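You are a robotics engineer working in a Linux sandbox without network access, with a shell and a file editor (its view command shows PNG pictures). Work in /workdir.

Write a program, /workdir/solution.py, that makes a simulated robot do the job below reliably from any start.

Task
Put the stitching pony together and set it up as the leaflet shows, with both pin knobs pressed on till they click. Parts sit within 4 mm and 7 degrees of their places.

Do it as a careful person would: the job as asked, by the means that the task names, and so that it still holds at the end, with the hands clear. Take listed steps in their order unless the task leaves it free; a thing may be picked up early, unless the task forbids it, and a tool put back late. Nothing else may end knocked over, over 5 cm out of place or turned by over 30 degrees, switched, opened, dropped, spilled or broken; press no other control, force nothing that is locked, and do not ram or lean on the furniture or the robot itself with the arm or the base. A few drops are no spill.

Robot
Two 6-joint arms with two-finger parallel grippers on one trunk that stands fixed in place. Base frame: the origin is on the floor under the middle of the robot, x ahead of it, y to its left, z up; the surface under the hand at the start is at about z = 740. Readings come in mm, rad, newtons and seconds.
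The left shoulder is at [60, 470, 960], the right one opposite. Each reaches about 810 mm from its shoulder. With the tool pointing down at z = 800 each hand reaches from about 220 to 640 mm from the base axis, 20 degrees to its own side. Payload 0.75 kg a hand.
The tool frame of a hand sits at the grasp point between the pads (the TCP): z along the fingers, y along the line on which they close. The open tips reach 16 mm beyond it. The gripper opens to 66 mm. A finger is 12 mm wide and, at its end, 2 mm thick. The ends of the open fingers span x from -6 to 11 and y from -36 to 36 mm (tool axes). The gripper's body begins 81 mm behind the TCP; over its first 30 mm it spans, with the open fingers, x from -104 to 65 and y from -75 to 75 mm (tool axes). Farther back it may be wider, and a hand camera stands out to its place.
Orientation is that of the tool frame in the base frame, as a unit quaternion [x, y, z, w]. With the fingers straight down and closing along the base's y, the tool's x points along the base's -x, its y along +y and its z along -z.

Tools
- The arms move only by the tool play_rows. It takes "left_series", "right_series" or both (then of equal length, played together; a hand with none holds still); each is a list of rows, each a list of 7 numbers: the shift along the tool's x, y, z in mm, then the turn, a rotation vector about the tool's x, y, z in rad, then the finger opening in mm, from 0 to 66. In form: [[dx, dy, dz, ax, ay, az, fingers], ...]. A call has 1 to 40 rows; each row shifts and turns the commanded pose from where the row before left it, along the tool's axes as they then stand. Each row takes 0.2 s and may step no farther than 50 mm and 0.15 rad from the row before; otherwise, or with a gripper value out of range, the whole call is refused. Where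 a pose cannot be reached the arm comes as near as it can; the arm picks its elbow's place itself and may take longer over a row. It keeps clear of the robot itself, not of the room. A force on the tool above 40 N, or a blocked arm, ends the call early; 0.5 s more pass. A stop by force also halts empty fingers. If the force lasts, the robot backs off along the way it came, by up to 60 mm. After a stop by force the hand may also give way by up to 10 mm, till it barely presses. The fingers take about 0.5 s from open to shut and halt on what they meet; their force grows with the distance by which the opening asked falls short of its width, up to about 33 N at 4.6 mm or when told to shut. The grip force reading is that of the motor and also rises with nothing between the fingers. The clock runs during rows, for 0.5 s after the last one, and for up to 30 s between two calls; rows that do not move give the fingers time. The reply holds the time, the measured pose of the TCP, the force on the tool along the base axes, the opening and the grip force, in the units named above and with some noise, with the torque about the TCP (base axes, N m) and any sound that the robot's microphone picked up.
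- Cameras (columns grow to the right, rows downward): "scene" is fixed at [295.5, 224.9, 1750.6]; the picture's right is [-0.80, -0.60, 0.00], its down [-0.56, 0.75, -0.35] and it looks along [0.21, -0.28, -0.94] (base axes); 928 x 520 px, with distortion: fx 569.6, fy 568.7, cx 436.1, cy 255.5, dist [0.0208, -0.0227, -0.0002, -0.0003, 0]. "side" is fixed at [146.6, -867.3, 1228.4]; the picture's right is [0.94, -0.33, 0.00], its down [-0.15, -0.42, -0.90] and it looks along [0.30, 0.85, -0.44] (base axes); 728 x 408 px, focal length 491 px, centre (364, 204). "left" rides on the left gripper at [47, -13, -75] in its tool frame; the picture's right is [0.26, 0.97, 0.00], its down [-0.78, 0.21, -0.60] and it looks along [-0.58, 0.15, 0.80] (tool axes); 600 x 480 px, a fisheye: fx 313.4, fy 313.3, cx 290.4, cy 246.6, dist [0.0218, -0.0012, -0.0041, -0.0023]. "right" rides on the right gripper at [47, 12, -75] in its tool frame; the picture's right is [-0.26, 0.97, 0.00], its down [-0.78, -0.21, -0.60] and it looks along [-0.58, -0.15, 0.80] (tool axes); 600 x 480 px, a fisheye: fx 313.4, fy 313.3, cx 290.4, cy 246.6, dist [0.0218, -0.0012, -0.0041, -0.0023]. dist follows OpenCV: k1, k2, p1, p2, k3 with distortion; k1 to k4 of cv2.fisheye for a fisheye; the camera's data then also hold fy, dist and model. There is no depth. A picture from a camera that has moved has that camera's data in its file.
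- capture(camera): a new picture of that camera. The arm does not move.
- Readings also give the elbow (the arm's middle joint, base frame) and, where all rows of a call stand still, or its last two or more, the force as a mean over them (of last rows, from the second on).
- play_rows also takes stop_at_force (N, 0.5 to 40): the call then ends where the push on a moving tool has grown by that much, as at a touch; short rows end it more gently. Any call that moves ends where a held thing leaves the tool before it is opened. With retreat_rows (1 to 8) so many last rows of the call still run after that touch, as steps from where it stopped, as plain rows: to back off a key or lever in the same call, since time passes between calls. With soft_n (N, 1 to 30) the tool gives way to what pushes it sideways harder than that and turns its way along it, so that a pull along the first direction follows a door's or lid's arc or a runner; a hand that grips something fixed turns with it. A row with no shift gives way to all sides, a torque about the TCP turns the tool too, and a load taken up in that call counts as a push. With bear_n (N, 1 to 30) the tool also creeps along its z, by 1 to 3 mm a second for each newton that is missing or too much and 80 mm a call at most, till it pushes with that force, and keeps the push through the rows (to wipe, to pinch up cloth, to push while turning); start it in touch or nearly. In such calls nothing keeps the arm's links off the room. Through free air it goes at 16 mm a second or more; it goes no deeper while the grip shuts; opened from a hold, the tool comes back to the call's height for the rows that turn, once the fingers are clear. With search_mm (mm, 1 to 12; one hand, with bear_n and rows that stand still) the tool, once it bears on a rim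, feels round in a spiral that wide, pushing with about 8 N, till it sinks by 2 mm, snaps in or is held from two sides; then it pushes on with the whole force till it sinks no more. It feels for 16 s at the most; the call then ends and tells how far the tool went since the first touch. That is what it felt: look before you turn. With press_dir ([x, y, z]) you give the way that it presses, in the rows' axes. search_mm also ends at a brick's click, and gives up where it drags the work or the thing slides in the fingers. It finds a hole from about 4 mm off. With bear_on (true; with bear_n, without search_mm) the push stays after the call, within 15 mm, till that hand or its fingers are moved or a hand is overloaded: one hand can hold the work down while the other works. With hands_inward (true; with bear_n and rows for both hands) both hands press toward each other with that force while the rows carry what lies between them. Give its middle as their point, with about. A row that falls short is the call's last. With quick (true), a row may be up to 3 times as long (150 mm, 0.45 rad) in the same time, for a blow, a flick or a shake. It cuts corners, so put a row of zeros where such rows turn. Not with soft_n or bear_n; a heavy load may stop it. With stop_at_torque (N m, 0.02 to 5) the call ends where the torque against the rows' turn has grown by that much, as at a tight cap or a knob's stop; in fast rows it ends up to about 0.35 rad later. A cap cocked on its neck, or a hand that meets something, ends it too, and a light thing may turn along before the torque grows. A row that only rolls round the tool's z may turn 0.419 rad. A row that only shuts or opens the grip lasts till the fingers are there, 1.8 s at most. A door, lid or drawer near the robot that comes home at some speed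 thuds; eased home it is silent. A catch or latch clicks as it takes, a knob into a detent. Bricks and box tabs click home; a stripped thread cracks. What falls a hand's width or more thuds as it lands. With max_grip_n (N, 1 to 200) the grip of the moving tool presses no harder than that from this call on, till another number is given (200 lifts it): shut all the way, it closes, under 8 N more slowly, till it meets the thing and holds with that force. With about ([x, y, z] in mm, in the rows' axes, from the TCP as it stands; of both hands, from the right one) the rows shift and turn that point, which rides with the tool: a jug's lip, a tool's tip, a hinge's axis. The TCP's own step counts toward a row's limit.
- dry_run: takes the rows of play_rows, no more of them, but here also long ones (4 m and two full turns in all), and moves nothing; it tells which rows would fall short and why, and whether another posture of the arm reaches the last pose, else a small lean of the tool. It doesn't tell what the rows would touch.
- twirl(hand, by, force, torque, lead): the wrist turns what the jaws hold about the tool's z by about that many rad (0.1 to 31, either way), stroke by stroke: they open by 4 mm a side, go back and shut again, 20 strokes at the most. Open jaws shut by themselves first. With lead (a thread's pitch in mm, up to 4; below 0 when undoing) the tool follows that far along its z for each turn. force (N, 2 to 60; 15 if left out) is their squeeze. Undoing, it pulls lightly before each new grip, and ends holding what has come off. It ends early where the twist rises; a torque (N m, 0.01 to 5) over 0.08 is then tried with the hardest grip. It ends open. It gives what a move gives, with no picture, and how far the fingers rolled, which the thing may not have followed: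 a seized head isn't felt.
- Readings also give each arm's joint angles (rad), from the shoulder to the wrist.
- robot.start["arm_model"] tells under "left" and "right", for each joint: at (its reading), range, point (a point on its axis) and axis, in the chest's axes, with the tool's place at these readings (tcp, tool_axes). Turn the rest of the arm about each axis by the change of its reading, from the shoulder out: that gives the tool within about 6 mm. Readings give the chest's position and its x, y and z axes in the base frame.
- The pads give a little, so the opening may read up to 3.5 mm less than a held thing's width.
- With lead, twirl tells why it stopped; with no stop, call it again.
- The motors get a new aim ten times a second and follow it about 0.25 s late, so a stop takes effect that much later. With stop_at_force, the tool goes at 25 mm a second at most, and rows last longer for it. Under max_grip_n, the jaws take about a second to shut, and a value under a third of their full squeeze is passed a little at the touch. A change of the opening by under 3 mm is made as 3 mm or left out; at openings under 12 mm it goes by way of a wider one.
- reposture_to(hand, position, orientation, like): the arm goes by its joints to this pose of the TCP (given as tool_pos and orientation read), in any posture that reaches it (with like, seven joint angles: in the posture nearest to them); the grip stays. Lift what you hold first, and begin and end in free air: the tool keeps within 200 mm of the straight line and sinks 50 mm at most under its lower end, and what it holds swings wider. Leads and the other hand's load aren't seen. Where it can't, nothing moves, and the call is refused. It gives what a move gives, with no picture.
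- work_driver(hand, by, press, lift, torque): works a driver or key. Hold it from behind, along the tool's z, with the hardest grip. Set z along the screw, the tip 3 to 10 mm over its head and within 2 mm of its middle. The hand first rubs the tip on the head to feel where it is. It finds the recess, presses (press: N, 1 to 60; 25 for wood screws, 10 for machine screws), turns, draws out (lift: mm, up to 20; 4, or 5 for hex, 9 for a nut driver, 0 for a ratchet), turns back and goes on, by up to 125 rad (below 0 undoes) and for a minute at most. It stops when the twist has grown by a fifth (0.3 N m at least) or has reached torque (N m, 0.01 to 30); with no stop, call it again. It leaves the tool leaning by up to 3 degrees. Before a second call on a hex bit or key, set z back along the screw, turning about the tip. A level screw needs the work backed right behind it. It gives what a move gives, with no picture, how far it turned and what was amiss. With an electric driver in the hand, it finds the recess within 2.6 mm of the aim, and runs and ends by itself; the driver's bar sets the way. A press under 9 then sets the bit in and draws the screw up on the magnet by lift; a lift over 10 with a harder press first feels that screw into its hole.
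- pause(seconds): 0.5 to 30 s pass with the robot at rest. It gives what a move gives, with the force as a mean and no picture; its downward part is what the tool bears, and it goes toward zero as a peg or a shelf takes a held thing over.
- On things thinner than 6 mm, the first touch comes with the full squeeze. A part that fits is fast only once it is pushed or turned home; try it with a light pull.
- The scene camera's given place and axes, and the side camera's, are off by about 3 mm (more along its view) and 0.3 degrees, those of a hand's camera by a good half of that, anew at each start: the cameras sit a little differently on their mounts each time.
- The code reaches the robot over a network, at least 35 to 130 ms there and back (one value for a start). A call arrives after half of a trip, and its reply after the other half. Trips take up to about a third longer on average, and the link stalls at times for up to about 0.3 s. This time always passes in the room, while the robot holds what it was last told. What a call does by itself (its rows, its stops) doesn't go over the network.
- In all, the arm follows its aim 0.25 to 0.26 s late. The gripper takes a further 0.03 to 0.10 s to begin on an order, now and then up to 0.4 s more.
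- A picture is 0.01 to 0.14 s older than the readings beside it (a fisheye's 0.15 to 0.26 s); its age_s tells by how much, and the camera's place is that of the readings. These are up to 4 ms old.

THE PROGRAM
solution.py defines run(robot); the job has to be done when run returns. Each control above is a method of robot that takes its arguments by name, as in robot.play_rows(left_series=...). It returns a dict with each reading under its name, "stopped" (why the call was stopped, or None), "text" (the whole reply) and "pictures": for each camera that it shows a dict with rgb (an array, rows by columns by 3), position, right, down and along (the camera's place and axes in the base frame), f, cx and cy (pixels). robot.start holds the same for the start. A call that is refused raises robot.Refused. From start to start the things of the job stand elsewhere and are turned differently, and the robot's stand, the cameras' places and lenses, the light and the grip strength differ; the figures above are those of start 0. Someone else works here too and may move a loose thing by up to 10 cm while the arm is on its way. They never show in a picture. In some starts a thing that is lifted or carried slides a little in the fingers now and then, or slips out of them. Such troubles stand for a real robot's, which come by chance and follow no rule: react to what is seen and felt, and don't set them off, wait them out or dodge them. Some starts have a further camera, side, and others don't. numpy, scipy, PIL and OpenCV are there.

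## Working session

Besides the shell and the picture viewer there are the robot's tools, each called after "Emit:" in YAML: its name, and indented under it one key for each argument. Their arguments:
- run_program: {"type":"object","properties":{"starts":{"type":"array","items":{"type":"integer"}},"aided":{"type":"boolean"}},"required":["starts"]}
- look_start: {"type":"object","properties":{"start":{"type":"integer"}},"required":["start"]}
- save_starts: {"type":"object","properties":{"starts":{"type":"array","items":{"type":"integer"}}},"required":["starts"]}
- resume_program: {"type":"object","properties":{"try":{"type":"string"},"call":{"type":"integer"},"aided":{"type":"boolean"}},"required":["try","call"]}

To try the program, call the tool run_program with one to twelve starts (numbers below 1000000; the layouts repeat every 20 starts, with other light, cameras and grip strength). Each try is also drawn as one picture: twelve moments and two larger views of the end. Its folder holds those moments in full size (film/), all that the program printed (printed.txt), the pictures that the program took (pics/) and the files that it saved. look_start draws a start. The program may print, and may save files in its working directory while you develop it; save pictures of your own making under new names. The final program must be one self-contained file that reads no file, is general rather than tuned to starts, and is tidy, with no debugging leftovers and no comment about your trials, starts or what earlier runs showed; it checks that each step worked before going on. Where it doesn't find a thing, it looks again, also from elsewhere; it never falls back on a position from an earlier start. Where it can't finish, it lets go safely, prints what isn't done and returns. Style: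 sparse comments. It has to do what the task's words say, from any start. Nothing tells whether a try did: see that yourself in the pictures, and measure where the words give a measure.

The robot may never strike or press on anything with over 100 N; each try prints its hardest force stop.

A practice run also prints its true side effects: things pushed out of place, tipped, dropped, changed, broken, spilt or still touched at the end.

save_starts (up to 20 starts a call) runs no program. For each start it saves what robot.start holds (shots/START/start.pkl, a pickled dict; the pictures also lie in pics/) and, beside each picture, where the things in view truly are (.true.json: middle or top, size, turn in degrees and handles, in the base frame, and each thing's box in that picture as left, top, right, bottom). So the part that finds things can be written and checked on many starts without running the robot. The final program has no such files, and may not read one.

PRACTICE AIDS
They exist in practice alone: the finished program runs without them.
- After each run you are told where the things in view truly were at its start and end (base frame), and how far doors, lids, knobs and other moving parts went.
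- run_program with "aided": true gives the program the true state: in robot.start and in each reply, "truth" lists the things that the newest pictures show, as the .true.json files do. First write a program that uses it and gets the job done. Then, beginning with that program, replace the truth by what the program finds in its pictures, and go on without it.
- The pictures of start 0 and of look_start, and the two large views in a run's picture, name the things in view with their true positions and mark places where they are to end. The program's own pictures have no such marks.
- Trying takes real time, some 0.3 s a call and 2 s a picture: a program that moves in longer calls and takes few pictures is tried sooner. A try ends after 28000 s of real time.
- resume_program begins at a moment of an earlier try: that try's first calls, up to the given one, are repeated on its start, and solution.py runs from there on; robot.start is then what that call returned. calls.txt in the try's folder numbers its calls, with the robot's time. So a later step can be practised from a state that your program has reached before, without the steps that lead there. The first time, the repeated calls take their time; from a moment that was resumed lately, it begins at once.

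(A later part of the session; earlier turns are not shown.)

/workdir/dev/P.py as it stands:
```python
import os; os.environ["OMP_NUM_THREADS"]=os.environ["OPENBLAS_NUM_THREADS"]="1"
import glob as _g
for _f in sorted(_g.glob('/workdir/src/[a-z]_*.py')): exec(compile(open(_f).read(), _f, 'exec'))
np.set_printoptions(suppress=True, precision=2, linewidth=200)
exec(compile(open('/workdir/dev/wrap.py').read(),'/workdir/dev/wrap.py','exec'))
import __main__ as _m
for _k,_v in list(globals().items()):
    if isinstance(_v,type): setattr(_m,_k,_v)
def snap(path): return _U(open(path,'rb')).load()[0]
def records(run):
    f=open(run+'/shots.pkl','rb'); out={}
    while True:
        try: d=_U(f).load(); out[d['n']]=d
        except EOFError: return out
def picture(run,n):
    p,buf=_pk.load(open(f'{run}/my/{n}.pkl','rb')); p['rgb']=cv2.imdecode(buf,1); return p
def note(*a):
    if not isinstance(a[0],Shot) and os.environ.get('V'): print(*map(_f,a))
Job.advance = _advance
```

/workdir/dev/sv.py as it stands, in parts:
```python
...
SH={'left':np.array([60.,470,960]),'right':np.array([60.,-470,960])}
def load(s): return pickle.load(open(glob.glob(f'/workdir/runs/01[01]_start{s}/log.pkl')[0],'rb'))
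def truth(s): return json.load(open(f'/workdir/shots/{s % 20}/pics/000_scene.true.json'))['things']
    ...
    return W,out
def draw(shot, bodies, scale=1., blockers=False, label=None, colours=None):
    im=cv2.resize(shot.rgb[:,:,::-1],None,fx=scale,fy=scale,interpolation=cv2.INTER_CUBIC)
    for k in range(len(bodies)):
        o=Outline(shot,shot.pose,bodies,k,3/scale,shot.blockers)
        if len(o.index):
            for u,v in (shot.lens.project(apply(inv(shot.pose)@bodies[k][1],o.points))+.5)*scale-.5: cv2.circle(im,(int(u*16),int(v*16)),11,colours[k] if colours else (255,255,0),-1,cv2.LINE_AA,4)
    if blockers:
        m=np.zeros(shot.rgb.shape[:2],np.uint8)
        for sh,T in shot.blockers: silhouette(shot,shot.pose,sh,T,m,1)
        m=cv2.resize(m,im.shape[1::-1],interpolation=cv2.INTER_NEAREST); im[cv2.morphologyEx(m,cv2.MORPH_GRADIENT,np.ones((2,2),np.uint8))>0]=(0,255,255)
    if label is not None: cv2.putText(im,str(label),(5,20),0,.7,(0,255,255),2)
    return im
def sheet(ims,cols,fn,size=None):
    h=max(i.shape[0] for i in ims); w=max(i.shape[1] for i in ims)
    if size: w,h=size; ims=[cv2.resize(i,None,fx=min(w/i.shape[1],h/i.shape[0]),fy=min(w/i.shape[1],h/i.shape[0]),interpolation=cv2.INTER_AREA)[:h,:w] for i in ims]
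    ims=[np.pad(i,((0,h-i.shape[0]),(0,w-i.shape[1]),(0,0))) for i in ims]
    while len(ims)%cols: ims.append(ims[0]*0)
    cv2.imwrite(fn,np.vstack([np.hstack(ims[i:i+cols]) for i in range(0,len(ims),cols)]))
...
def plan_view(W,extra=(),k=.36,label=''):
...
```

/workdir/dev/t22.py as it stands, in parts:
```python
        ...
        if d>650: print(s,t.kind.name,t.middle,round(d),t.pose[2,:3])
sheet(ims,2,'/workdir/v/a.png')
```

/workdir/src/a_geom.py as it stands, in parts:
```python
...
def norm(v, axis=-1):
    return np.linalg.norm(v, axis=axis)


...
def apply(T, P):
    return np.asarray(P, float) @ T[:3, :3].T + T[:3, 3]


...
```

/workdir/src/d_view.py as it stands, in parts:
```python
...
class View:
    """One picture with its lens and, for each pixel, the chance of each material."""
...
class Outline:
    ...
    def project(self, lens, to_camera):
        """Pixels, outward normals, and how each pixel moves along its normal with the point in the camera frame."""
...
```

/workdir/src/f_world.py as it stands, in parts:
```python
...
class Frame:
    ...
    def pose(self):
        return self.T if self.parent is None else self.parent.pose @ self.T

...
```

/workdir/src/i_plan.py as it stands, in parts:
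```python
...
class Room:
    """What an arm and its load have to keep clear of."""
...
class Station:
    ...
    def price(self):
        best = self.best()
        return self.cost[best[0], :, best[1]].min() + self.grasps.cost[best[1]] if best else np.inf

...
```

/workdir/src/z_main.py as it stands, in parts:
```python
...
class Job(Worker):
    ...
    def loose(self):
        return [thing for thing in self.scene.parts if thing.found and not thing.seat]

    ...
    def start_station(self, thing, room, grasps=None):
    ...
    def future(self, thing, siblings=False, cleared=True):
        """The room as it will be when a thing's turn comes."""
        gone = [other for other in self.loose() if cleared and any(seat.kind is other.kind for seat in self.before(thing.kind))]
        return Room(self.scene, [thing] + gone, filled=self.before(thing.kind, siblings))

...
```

Emit:
resume_program:
  try: "023_start4"
  call: 728

```text
start 4: the program ran to its end; ended at 1019 s after 3 calls; force stops 0; side effects: pony wedge is still touched; picture: runs/025_start4/film.png
truly, at the start (base frame, mm): stitching pony base middle [514.0, 79.0, 761.0], turned -90.0 degrees; spacer block middle [555.0, 367.0, 781.0], turned -112.0 degrees; pony jaw middle [364.0, 334.0, 754.0], turned 58.0 degrees; leather jaw cover middle [520.0, -235.0, 751.0], turned 39.0 degrees; pony jaw middle [608.0, 311.0, 831.0], turned -90.0 degrees; leather jaw cover middle [604.0, -114.0, 751.0], turned -84.0 degrees; draw bar middle [370.0, -80.0, 747.0], turned -79.0 degrees; leather washer middle [505.0, -138.0, 757.0], turned -150.0 degrees; wedge middle [302.0, 132.0, 768.0], turned 146.0 degrees; reel pin middle [362.0, 206.0, 785.0], turned -88.0 degrees; thread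 reel middle [667.0, -188.0, 764.0], turned -91.0 degrees; reel pin middle [364.0, 160.0, 785.0], turned -88.0 degrees; thread reel middle [597.0, -214.0, 764.0], turned 128.0 degrees; needle case middle [426.0, 185.0, 771.0], turned -162.0 degrees; beeswax block middle [724.0, -178.0, 752.0], turned 130.0 degrees; pin knob middle [300.0, -31.0, 749.0], turned -28.0 degrees
truly, at the end (base frame, mm): stitching pony base middle [523.0, 69.0, 761.0], turned -91.0 degrees; spacer block middle [523.0, 70.0, 812.0], turned -91.0 degrees; pony jaw middle [523.0, 88.0, 838.0], turned 89.0 degrees; leather jaw cover middle [522.0, 62.0, 915.0], turned -91.0 degrees; pony jaw middle [523.0, 53.0, 839.0], turned -91.0 degrees; leather jaw cover middle [523.0, 81.0, 914.0], turned -91.0 degrees; draw bar middle [523.0, 70.0, 819.0], turned -91.0 degrees; leather washer middle [524.0, 109.0, 816.0], turned 88.0 degrees; wedge middle [523.0, 126.0, 832.0], turned -92.0 degrees; reel pin middle [362.0, 206.0, 785.0], turned -88.0 degrees; thread reel middle [667.0, -188.0, 764.0], turned -91.0 degrees; reel pin middle [364.0, 160.0, 785.0], turned -88.0 degrees; thread reel middle [597.0, -214.0, 764.0], turned 128.0 degrees; needle case middle [426.0, 185.0, 771.0], turned -162.0 degrees; beeswax block middle [724.0, -178.0, 752.0], turned 130.0 degrees; pin knob middle [300.0, -31.0, 749.0], turned -28.0 degrees
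```

```bash
cd /workdir; ls runs | tail -3; for d in $(ls -d runs/* | tail -2); do cat $d/log.txt; done
```

```text
023_start7
024_start7
025_start4
start t=1224.3 pos=[522.8, 19.5, 810.8] F=[-2.6, 2.0, 2.0] w=8.8 stopped=None left joints allow a turn about the tool's z of: [5.76, -0.349]
search t=1237.6 pos=[519.6, 20.3, 794.1] F=[-3.2, 3.3, 0.4] w=8.8 stopped=stopped in row 4 (left hand): it sank and bears again, or is held from two sides; the commanded pose is now the measured one left joints allow a turn about the tool's z of: [5.76, -0.349]|the left tool went since the first touch: [-4.0, 2.1, -15.6]|stopped in row 4 (left hand): it sank and bears again, or is held from two sides; the commanded pose is now the measured one
pause t=1239.3 pos=[519.5, 20.4, 794.1] F=[-3.1, 3.5, -0.6] w=8.8 stopped=None 
start t=1006.2 pos=[524.5, 131.2, 875.8] F=[3.9, -0.3, 6.9] w=18.9 stopped=None left joints allow a turn about the tool's z of: [4.712, -1.222]
search t=1017.3 pos=[520.5, 132.0, 856.8] F=[-3.4, 2.0, -1.3] w=18.9 stopped=stopped in row 4 (left hand): it sank and bears again, or is held from two sides; the commanded pose is now the measured one left joints allow a turn about the tool's z of: [4.712, -1.222]|the left tool went since the first touch: [-3.8, 1.0, -19.1]|stopped in row 4 (left hand): it sank and bears again, or is held from two sides; the commanded pose is now the measured one
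pause t=1018.8 pos=[520.4, 132.0, 856.9] F=[-4.2, 1.8, -0.7] w=18.9 stopped=None 
```

```bash
cd /workdir; awk -F/ '$1>=887 && $1<=960' runs/023_start4/log.txt | grep "look.*\(wedge\|washer\|bar\)\|SHOVE\|MEND" | cut -c1-130; cd dev; cat > t25.py <<'E'
"""t25.py run x,y,z half pics... : crops around a point of the base frame"""
from sv import *
import sys
run=glob.glob('/workdir/runs/'+sys.argv[1]+'*')[0]; R=records(run); ims=[]; p=np.array(eval(sys.argv[2]),float); half=float(sys.argv[3])
for a in sys.argv[4:]:
    raw=a.endswith('r'); n=int(a.rstrip('r')); d=R[n]; v=View('x',picture(run,n)); v.pose,v.blockers=d['pose'],d['blockers']
    B=[T for s,T in d['bodies'] if s is BASE.shape][0]; P=apply(inv(v.pose)@B,p); c=v.lens.project(P); k=240/(half*v.lens.f[0]/norm(P))
    im=draw(v,[] if raw else d['bodies'],k); up=v.lens.project(P+EZ@v.pose[:3,:3])-c
    M=cv2.getRotationMatrix2D(tuple(map(float,c*k)),np.degrees(np.arctan2(up[0],-up[1])),1); M[:,2]+=(240,240)-c*k
    im=cv2.warpAffine(im,M,(480,480)); im=np.uint8(255*(im/255.)**.65); cv2.putText(im,str(n),(5,20),0,.7,(0,255,255),2); ims.append(im)
sheet(ims,min(len(ims),4),'/workdir/v/a.png')
E
python3 t25.py 023_start4 -45,0,80 55 321r 322r 335r 336r 341r 342r 347r 348r
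```

```text
887/316     look right draw bar (True 0 0.84 22 1.45) [-3.6 0.2 0.3 -1.0 0.8 -0.1]
887/316   SHOVED [-3.7 0.8 1.5]
890/317     look left washer (True 0 0.56 51 1.31) [-0.6 -0.1 0.9 -0.1 -2.0 -0.6]
892/318     look left wedge (True 0 0.68 71 2.43) [0.8 -0.9 -4.4 1.5 -2.9 1.4]
896/321     look left wedge (True 0 0.67 77 3.40) [-2.9 0.4 1.7 0.0 0.2 0.3]
898/322     look left wedge (True 0 0.68 62 2.74) [-1.3 0.3 1.8 0.1 -0.3 -0.1]
898/322 MEND wedge 16.96 1.37 3.54
900/324   SHOVE right 0 0.14 [0.2 1.0 -0.2]
903/325     look right draw bar (True 0 0.80 26 1.60) [3.1 0.1 0.1 -0.2 -0.5 0.2]
909/326     look right draw bar (True 0 0.89 27 0.69) [1.6 0.0 -0.3 0.5 -0.3 -0.1]
909/326   SHOVED [0.8 0.6 1.4]
912/327     look left washer (True 0 0.67 54 1.15) [-1.5 -0.3 1.2 -0.6 -1.3 -0.8]
914/328     look left wedge (True 0 0.75 68 0.69) [-0.5 -0.7 0.1 -0.3 0.7 -0.1]
918/331     look left washer (True 0 0.66 53 0.62) [-0.4 0.1 0.3 -0.1 -0.2 -0.2]
920/332     look left washer (True 0 0.68 64 2.60) [2.1 0.2 -1.3 0.6 1.2 1.2]
924/335     look left wedge (True 0 0.65 60 0.52) [0.2 -0.2 -0.2 0.1 -0.0 -0.1]
926/336     look left wedge (True 0 0.67 65 0.67) [0.1 0.2 0.2 0.1 -0.3 -0.1]
926/336 MEND wedge 18.18 3.05 2.54
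926/336   SHOVE left 18.18 0.21 [0.2 -0.2 -1.0]
928/337     look left wedge (True 0 0.66 59 0.96) [0.1 -0.1 0.1 -0.3 -0.1 0.2]
937/338     look left wedge (True 0 0.66 56 3.72) [-0.1 0.5 4.8 -2.9 2.7 0.4]
937/338   SHOVED [19.8 2.0 2.2]
941/341     look left wedge (True 1 0.66 60 1.56) [-0.4 -0.2 -2.6 -1.0 1.9 -0.5]
943/342     look left wedge (True 0 0.57 69 1.74) [0.5 -0.3 0.8 -0.3 -0.7 0.1]
943/342 MEND wedge 17.88 1.69 3.75
943/342   SHOVE left 17.88 0.21 [0.2 -0.2 -1.0]
945/343     look left wedge (True 0 0.77 58 1.38) [0.2 0.2 -0.1 0.0 0.0 -0.3]
954/344     look left wedge (True 0 0.80 59 2.68) [0.9 1.0 0.8 -1.4 1.5 -0.8]
954/344   SHOVED [16.3 3.3 5.7]
958/347     look left wedge (True 2 0.78 64 0.89) [-0.2 0.4 -2.2 2.1 2.8 -0.7]
960/348     look left wedge (True 0 0.68 70 2.15) [-0.7 0.7 2.7 -0.6 -1.0 -1.3]
960/348 MEND wedge 16.90 3.61 6.92
```

View /workdir/v/a.png

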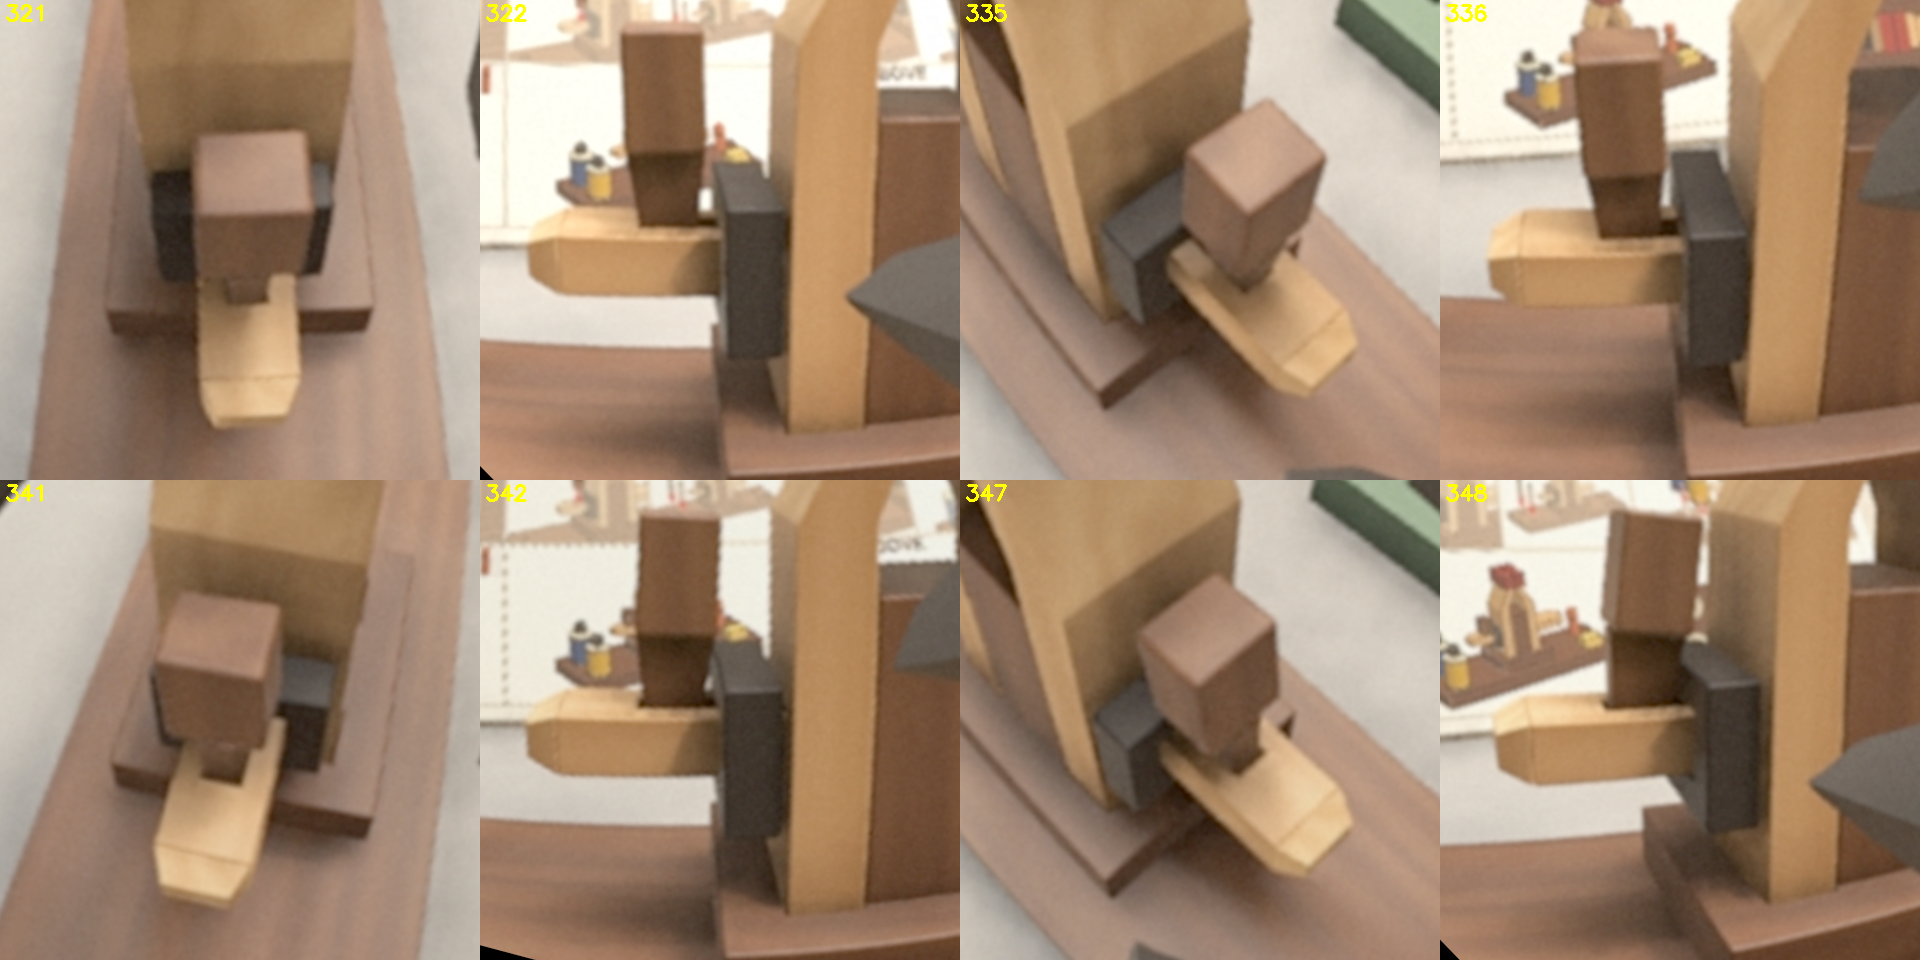

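```bash
cd /workdir; for r in 023_start0 023_start2 023_start7 022_start4; do echo == $r; awk '/deliver wedge seat/{p=1} p&&/feed|gauge|draw |SEATED|doubt/&&!/look/{print} /SEATED wedge/{if(p)exit}' runs/$r/log.txt | cut -c1-100 | tail -24; done; echo; awk -F/ '$1>=926 && $1<=1210' runs/023_start4/log.txt | grep "feed\|gauge\|  draw\|SEATED\|SHOVE\|PLAN" | cut -c1-100 | awk '/SHOVE right/{s=1} /SHOVED/{if(s){s=0;next}} !s' | head -90
```

```text
== 023_start0
755/247   doubt [0.4 0.3 0.4 0.5 0.5 0.6]
762/247   feed 29.00 [-1.3 -0.5 -3.9] [-7.3 3.5 0.7]
763/247   feed 25.50 [1.0 0.0 -1.6] [-0.2 0.9 0.7]
764/247   feed 22.00 [0.5 -0.6 -0.7] [-8.5 5.8 1.0]
765/247   feed 15.00 [0.5 -2.5 2.9] [-6.5 3.8 2.0]
766/247   feed 7.00 [0.7 -1.4 2.3] [-6.0 3.3 1.9]
767/247   feed -2.50 [0.9 -3.0 8.6] [-3.8 3.9 5.3]
770/249   gauge 7.10 0.88 1.53
771/249   feed 3.10 [0.3 -0.8 3.2] [0.0 -0.9 2.4]
772/249   feed -1.90 [0.7 -0.8 7.8] [-10.1 7.4 7.9]
773/249   feed -6.90 [1.9 -1.3 11.3] [-10.6 9.9 10.2]
776/251   gauge 4.26 0.33 1.81
777/251   feed 0.26 [0.9 -0.5 4.1] [-13.3 10.0 3.7]
778/251   feed -4.74 [1.2 -0.2 8.7] [-1.6 4.5 9.0]
779/251   feed -2.50 [0.6 -0.2 5.9] [-2.4 2.4 7.8]
782/253   gauge 3.13 1.74 1.63
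788/255   SEATED wedge True [2.5 1.1 2.2] [1.8 2.9 3.0 1.9 -1.8 0.0]
== 023_start2
565/196   doubt [0.5 0.3 0.3 0.4 0.5 0.4]
572/196   feed 29.00 [-0.3 1.3 -4.4] [-8.4 5.3 1.3]
573/196   feed 25.50 [0.5 0.9 -3.1] [-8.0 5.1 0.4]
574/196   feed 22.00 [-1.5 0.9 -3.1] [5.2 -3.4 0.4]
575/196   feed 15.00 [-2.0 0.9 -5.3] [-4.3 3.8 3.1]
576/196   feed 7.00 [-0.8 -0.2 1.4] [-0.2 1.8 10.1]
577/196   feed -2.50 [2.6 -3.0 7.9] [-10.6 9.2 11.5]
580/198   gauge 7.49 1.89 5.41
581/198   feed 3.49 [0.2 -0.5 0.9] [-6.4 2.3 10.3]
582/198   feed -1.51 [0.2 -0.1 3.7] [-3.6 3.4 10.6]
583/198   feed -6.51 [0.9 -0.6 6.7] [-1.8 3.7 14.7]
584/198   feed -2.50 [0.8 -1.3 2.8] [0.1 1.6 15.0]
587/200   gauge 0.52 1.17 1.64
593/202   SEATED wedge True [0.1 1.3 1.8] [0.4 -0.5 0.7 0.9 0.1 2.7]
== 023_start7
792/279   doubt [0.5 0.3 0.3 0.4 0.5 0.5]
799/279   feed 29.00 [-1.5 1.3 -1.5] [1.9 -2.1 1.9]
800/279   feed 25.50 [-0.1 0.8 -0.7] [-6.9 5.8 1.5]
801/279   feed 22.00 [0.0 0.6 -0.8] [0.9 -1.0 2.2]
802/279   feed 15.00 [0.0 0.6 -0.7] [-7.9 6.1 1.9]
803/279   feed 7.00 [0.7 0.1 1.6] [-2.9 2.4 3.5]
804/279   feed -2.50 [0.7 -1.1 5.2] [-1.6 2.5 6.0]
807/281   gauge 3.27 1.69 0.57
808/281   feed -0.73 [0.1 -1.9 3.7] [2.4 -1.3 4.4]
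809/281   feed -5.73 [0.1 -1.4 6.6] [-3.1 2.1 7.2]
810/281   feed -2.50 [0.1 -1.6 3.2] [0.8 -0.8 5.4]
813/283   gauge 0.82 1.23 0.71
819/285   SEATED wedge True [0.4 0.7 1.0] [0.7 1.1 0.7 -0.1 0.3 -0.4]
== 022_start4
683/248   doubt [0.5 0.7 0.3 0.8 0.7 0.6]
687/248   feed 29.00 [-0.6 -0.8 0.4] [1.2 -0.7 2.8]
688/248   feed 25.50 [-0.5 -1.7 0.5] [0.8 -0.9 2.5]
689/248   feed 22.00 [-0.7 0.3 -0.1] [-5.7 3.2 0.1]
690/248   feed 15.00 [0.4 -1.2 3.1] [-2.1 2.4 5.9]
691/248   feed 7.00 [0.4 -1.4 8.9] [-5.0 4.4 12.8]
694/250   gauge 16.87 0.70 2.49
695/250   feed 12.87 [0.6 -0.6 4.2] [8.8 -4.3 -0.9]
696/250   feed 7.87 [0.9 -0.6 8.7] [-3.3 3.6 10.9]
697/250   feed 2.87 [1.9 -4.0 11.6] [-10.2 6.9 13.8]
700/252   gauge 15.11 2.46 4.20
701/252   feed 11.11 [-0.4 -2.4 4.0] [-0.5 0.1 4.6]
702/252   feed 6.11 [0.2 -2.3 8.6] [-3.9 2.8 12.0]
703/252   feed 1.11 [0.4 -3.7 12.6] [-9.8 6.2 14.8]
704/252   feed -3.89 [0.4 -3.2 12.2] [-8.5 5.9 15.1]
705/252   feed -2.50 [0.5 -3.5 10.4] [-8.8 4.3 13.6]
708/254   gauge 9.68 0.67 7.99
714/256   SEATED wedge (True True) [8.8 1.3 7.8] [-2.6 2.2 9.5 1.5 7.3 -0.1]

926/336   SHOVE left 18.18 0.21 [0.2 -0.2 -1.0]
931/337   feed 18.18 [1.0 -0.6 0.7] [-0.1 0.3 2.1]
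932/337   feed 11.18 [2.7 -0.0 5.7] [-0.2 0.9 7.1]
933/337   feed 4.18 [5.5 -1.0 11.8] [0.1 0.9 11.4]
934/337   feed -2.00 [7.4 -1.5 17.2] [-2.9 2.5 15.5]
937/338   SHOVED [19.8 2.0 2.2]
943/342   SHOVE left 17.88 0.21 [0.2 -0.2 -1.0]
949/343   feed 17.88 [-0.2 -0.8 0.3] [0.8 0.0 3.8]
950/343   feed 10.88 [1.9 -1.0 6.0] [0.8 0.2 8.1]
951/343   feed 3.88 [4.1 -1.6 12.1] [0.8 0.8 12.1]
954/344   SHOVED [16.3 3.3 5.7]
962/350 PLAN wedge (left) 4.99 grasp [-1.8 0.0 59.2] [0.4 -0.0 -0.9] 19.60 0
979/355   draw -8.70
985/356   SEATED wedge True [16.1 1.2 8.9] [-4.0 -2.3 16.6 -4.5 7.3 0.4]
1013/370   SHOVE left 16.57 0.20 [0.2 -0.2 -1.0]
1019/371   feed 16.57 [0.4 0.0 1.1] [-0.1 -0.5 3.9]
1020/371   feed 9.57 [3.0 -0.1 7.0] [-2.1 1.5 9.7]
1021/371   feed 2.57 [4.7 -1.0 12.7] [1.0 -0.3 13.9]
1024/372   SHOVED [15.2 2.6 6.6]
1034/379 PLAN wedge (left) 5.16 grasp [-11.9 0.0 50.4] [0.9 -0.0 -0.5] 19.60 0
1047/384   draw -0.76
1048/384   draw -1.35
1063/391   feed 29.00 [0.7 0.1 -0.2] [1.9 -0.2 1.8]
1064/391   feed 25.50 [-0.6 -0.2 -0.1] [0.5 -0.5 2.0]
1065/391   feed 22.00 [-1.0 0.2 -0.6] [-5.5 2.3 1.8]
1066/391   feed 15.00 [-1.0 0.1 -0.4] [-7.0 2.2 2.3]
1067/391   feed 7.00 [0.0 -0.2 2.9] [-5.4 3.4 5.4]
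1068/391   feed -2.50 [2.4 -1.4 11.2] [-11.4 7.2 12.8]
1071/393   gauge 10.31 0.61 4.06
1072/393   feed 6.31 [-0.2 1.2 3.3] [-6.3 2.7 5.3]
1073/393   feed 1.31 [1.1 0.4 7.9] [-10.8 7.6 11.9]
1074/393   feed -3.69 [1.5 -0.4 12.9] [-13.8 8.3 14.8]
1077/395   gauge 8.90 1.42 1.11
1078/395   feed 4.90 [0.1 0.9 4.0] [-10.1 4.7 7.3]
1079/395   feed -0.10 [0.6 0.6 8.7] [-9.9 7.4 12.7]
1080/395   feed -5.10 [1.1 0.1 13.6] [-13.7 10.8 17.0]
1083/397   gauge 8.56 1.54 0.82
1089/399   SEATED wedge True [9.3 1.9 0.9] [1.7 2.0 8.5 0.2 -2.1 -0.7]
1098/405 PLAN wedge (left) 5.31 grasp [-8.6 0.0 55.9] [0.5 -0.0 -0.9] 19.60 0
1112/410   draw -6.83
1118/411   SEATED wedge True [4.0 0.5 1.3] [2.4 1.2 4.1 -0.1 -1.8 -0.9]
1150/425   SHOVE left 8.74 0.15 [0.1 -0.2 -1.0]
1155/426   feed 8.74 [0.6 0.2 0.3] [2.9 -0.2 4.8]
1156/426   feed 1.74 [2.8 -0.3 6.6] [0.9 1.1 8.7]
1157/426   feed -2.00 [4.0 -0.1 8.8] [-4.9 4.5 10.0]
1158/426   feed -5.00 [5.2 -0.7 11.5] [-0.5 0.4 13.1]
1159/426   feed -9.00 [5.5 -1.2 15.3] [-2.3 3.4 16.0]
1162/427   SHOVED [8.7 1.4 2.9]
1168/431   SHOVE left 7.85 0.15 [0.1 -0.2 -1.0]
1172/432   feed 7.85 [1.3 0.5 -0.1] [2.5 -1.0 6.0]
1173/432   feed 0.85 [2.9 0.6 6.4] [-2.8 1.9 8.7]
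1174/432   feed -2.00 [3.7 0.3 8.7] [1.4 -1.2 12.2]
1175/432   feed -5.00 [4.3 0.2 11.3] [-5.2 4.0 12.5]
1176/432   feed -9.00 [5.7 -0.3 14.9] [-6.4 6.0 15.1]
1179/433   SHOVED [6.6 1.6 4.8]
1187/439 PLAN wedge (left) 6.68 grasp [-12.2 0.0 48.8] [0.9 -0.0 -0.4] 19.60 0
1202/444   draw -6.25
1208/445   SEATED wedge True [6.6 1.2 4.4] [-0.2 0.5 6.5 -1.1 3.8 0.6]
```

```bash
cd /workdir
grep -E "VET|STAGE" runs/023_start7/log.txt | head; ls runs/023_start7/snap12*; cd dev; cat > t26.py <<'E'
from sv import *
import sys
for n in (34,1248):
    job=snap(f'/workdir/runs/023_start7/snap{n}.pkl'); W=job.scene
    for th in job.loose():
        if th.kind is KNOB:
            print(n,th.middle,th.pose[:3,2],'now',job.start_station(th,Room(W,[th])).price(),'later',job.start_station(th,job.future(th,True)).price(), 'vetted', th in job.vetted)
            if n>100:
                st=job.start_station(th,Room(W,[th])); print(np.isfinite(st.cost).sum((1,2)))
                for b in W.things:
                    if b is not th and b.found and norm(b.middle-th.middle)<330:
                        p=job.start_station(th,Room(W,[th,b])).price()
                        if np.isfinite(p): print(' without',b.kind.name,p)
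                c=W.clutter; print('clutter near',c[norm(c-th.middle)<60][:, :2])
    if n>100: cv2.imwrite('/workdir/v/a.png',plan_view(W,k=.8))
E
python3 t26.py
```

```text
34/16   VET jaw [628.7 -43.6 770.3] inf inf
runs/023_start7/snap1248.pkl
runs/023_start7/snap1254.pkl
runs/023_start7/snap1260.pkl
runs/023_start7/snap1266.pkl
runs/023_start7/snap1272.pkl
runs/023_start7/snap1278.pkl
runs/023_start7/snap1284.pkl
runs/023_start7/snap1290.pklTraceback (most recent call last):
  File "/workdir/dev/t26.py", line 4, in <module>
    job=snap(f'/workdir/runs/023_start7/snap{n}.pkl'); W=job.scene
  File "/workdir/dev/P.py", line 9, in snap
    def snap(path): return _U(open(path,'rb')).load()[0]
                              ~~~~^^^^^^^^^^^
FileNotFoundError: [Errno 2] No such file or directory: '/workdir/runs/023_start7/snap34.pkl'
```

View /workdir/v/a.png

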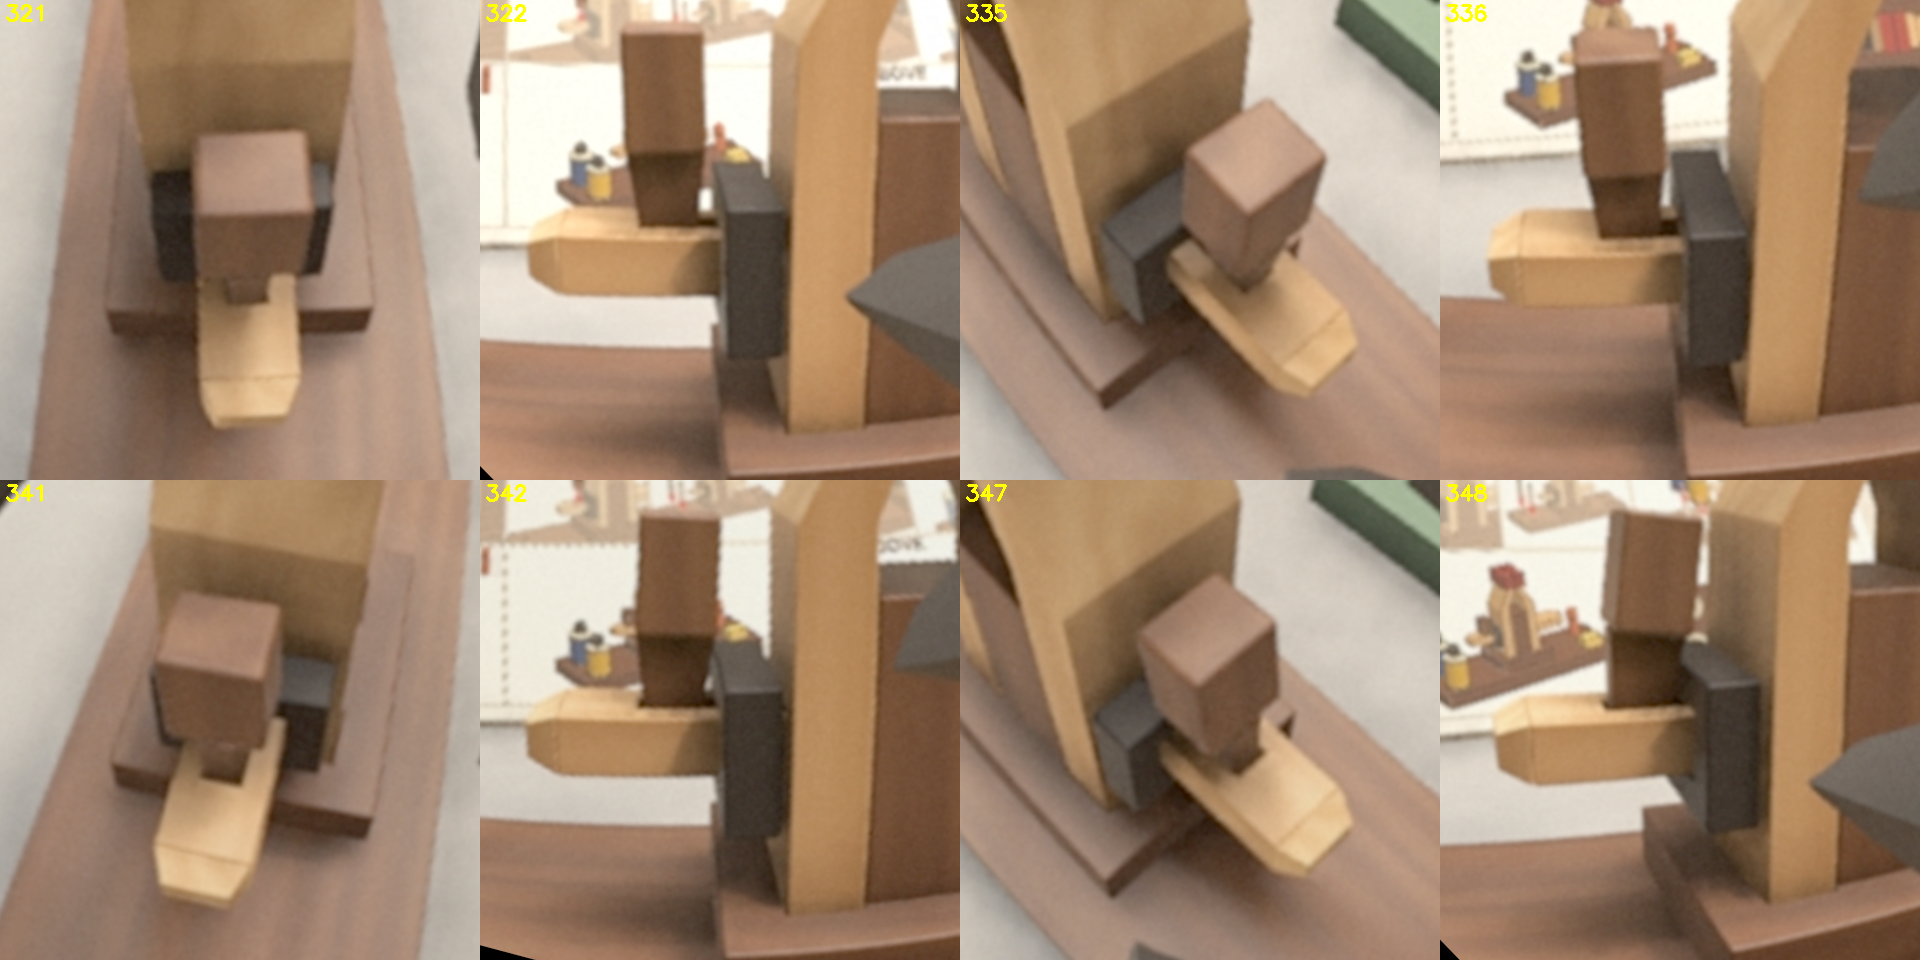

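```bash
cd /workdir/dev; ls ../runs/023_start7/snap[0-9][0-9].pkl; sed -i 's/(34,1248)/(32,1248)/' t26.py; python3 t26.py
```

```text
../runs/023_start7/snap32.pkl
../runs/023_start7/snap66.pkl
32 [613.12 -87.88 749.00] [-0.00 -0.00  1.00] now 1.6063360374439484 later 2.9804779077889436 vetted False
32 [ 482.49 -298.61  749.00] [-0.00 -0.00  1.00] now 0.8111962682996362 later 0.8111962682996362 vetted False
1248 [613.12 -87.88 749.00] [-0.00 -0.00  1.00] now inf later inf vetted True
[ 0 92]
clutter near [[587.00 -58.00]
 [605.00 -34.00]
 [623.00 -46.00]
 [629.00 -46.00]
 [635.00 -46.00]]
```

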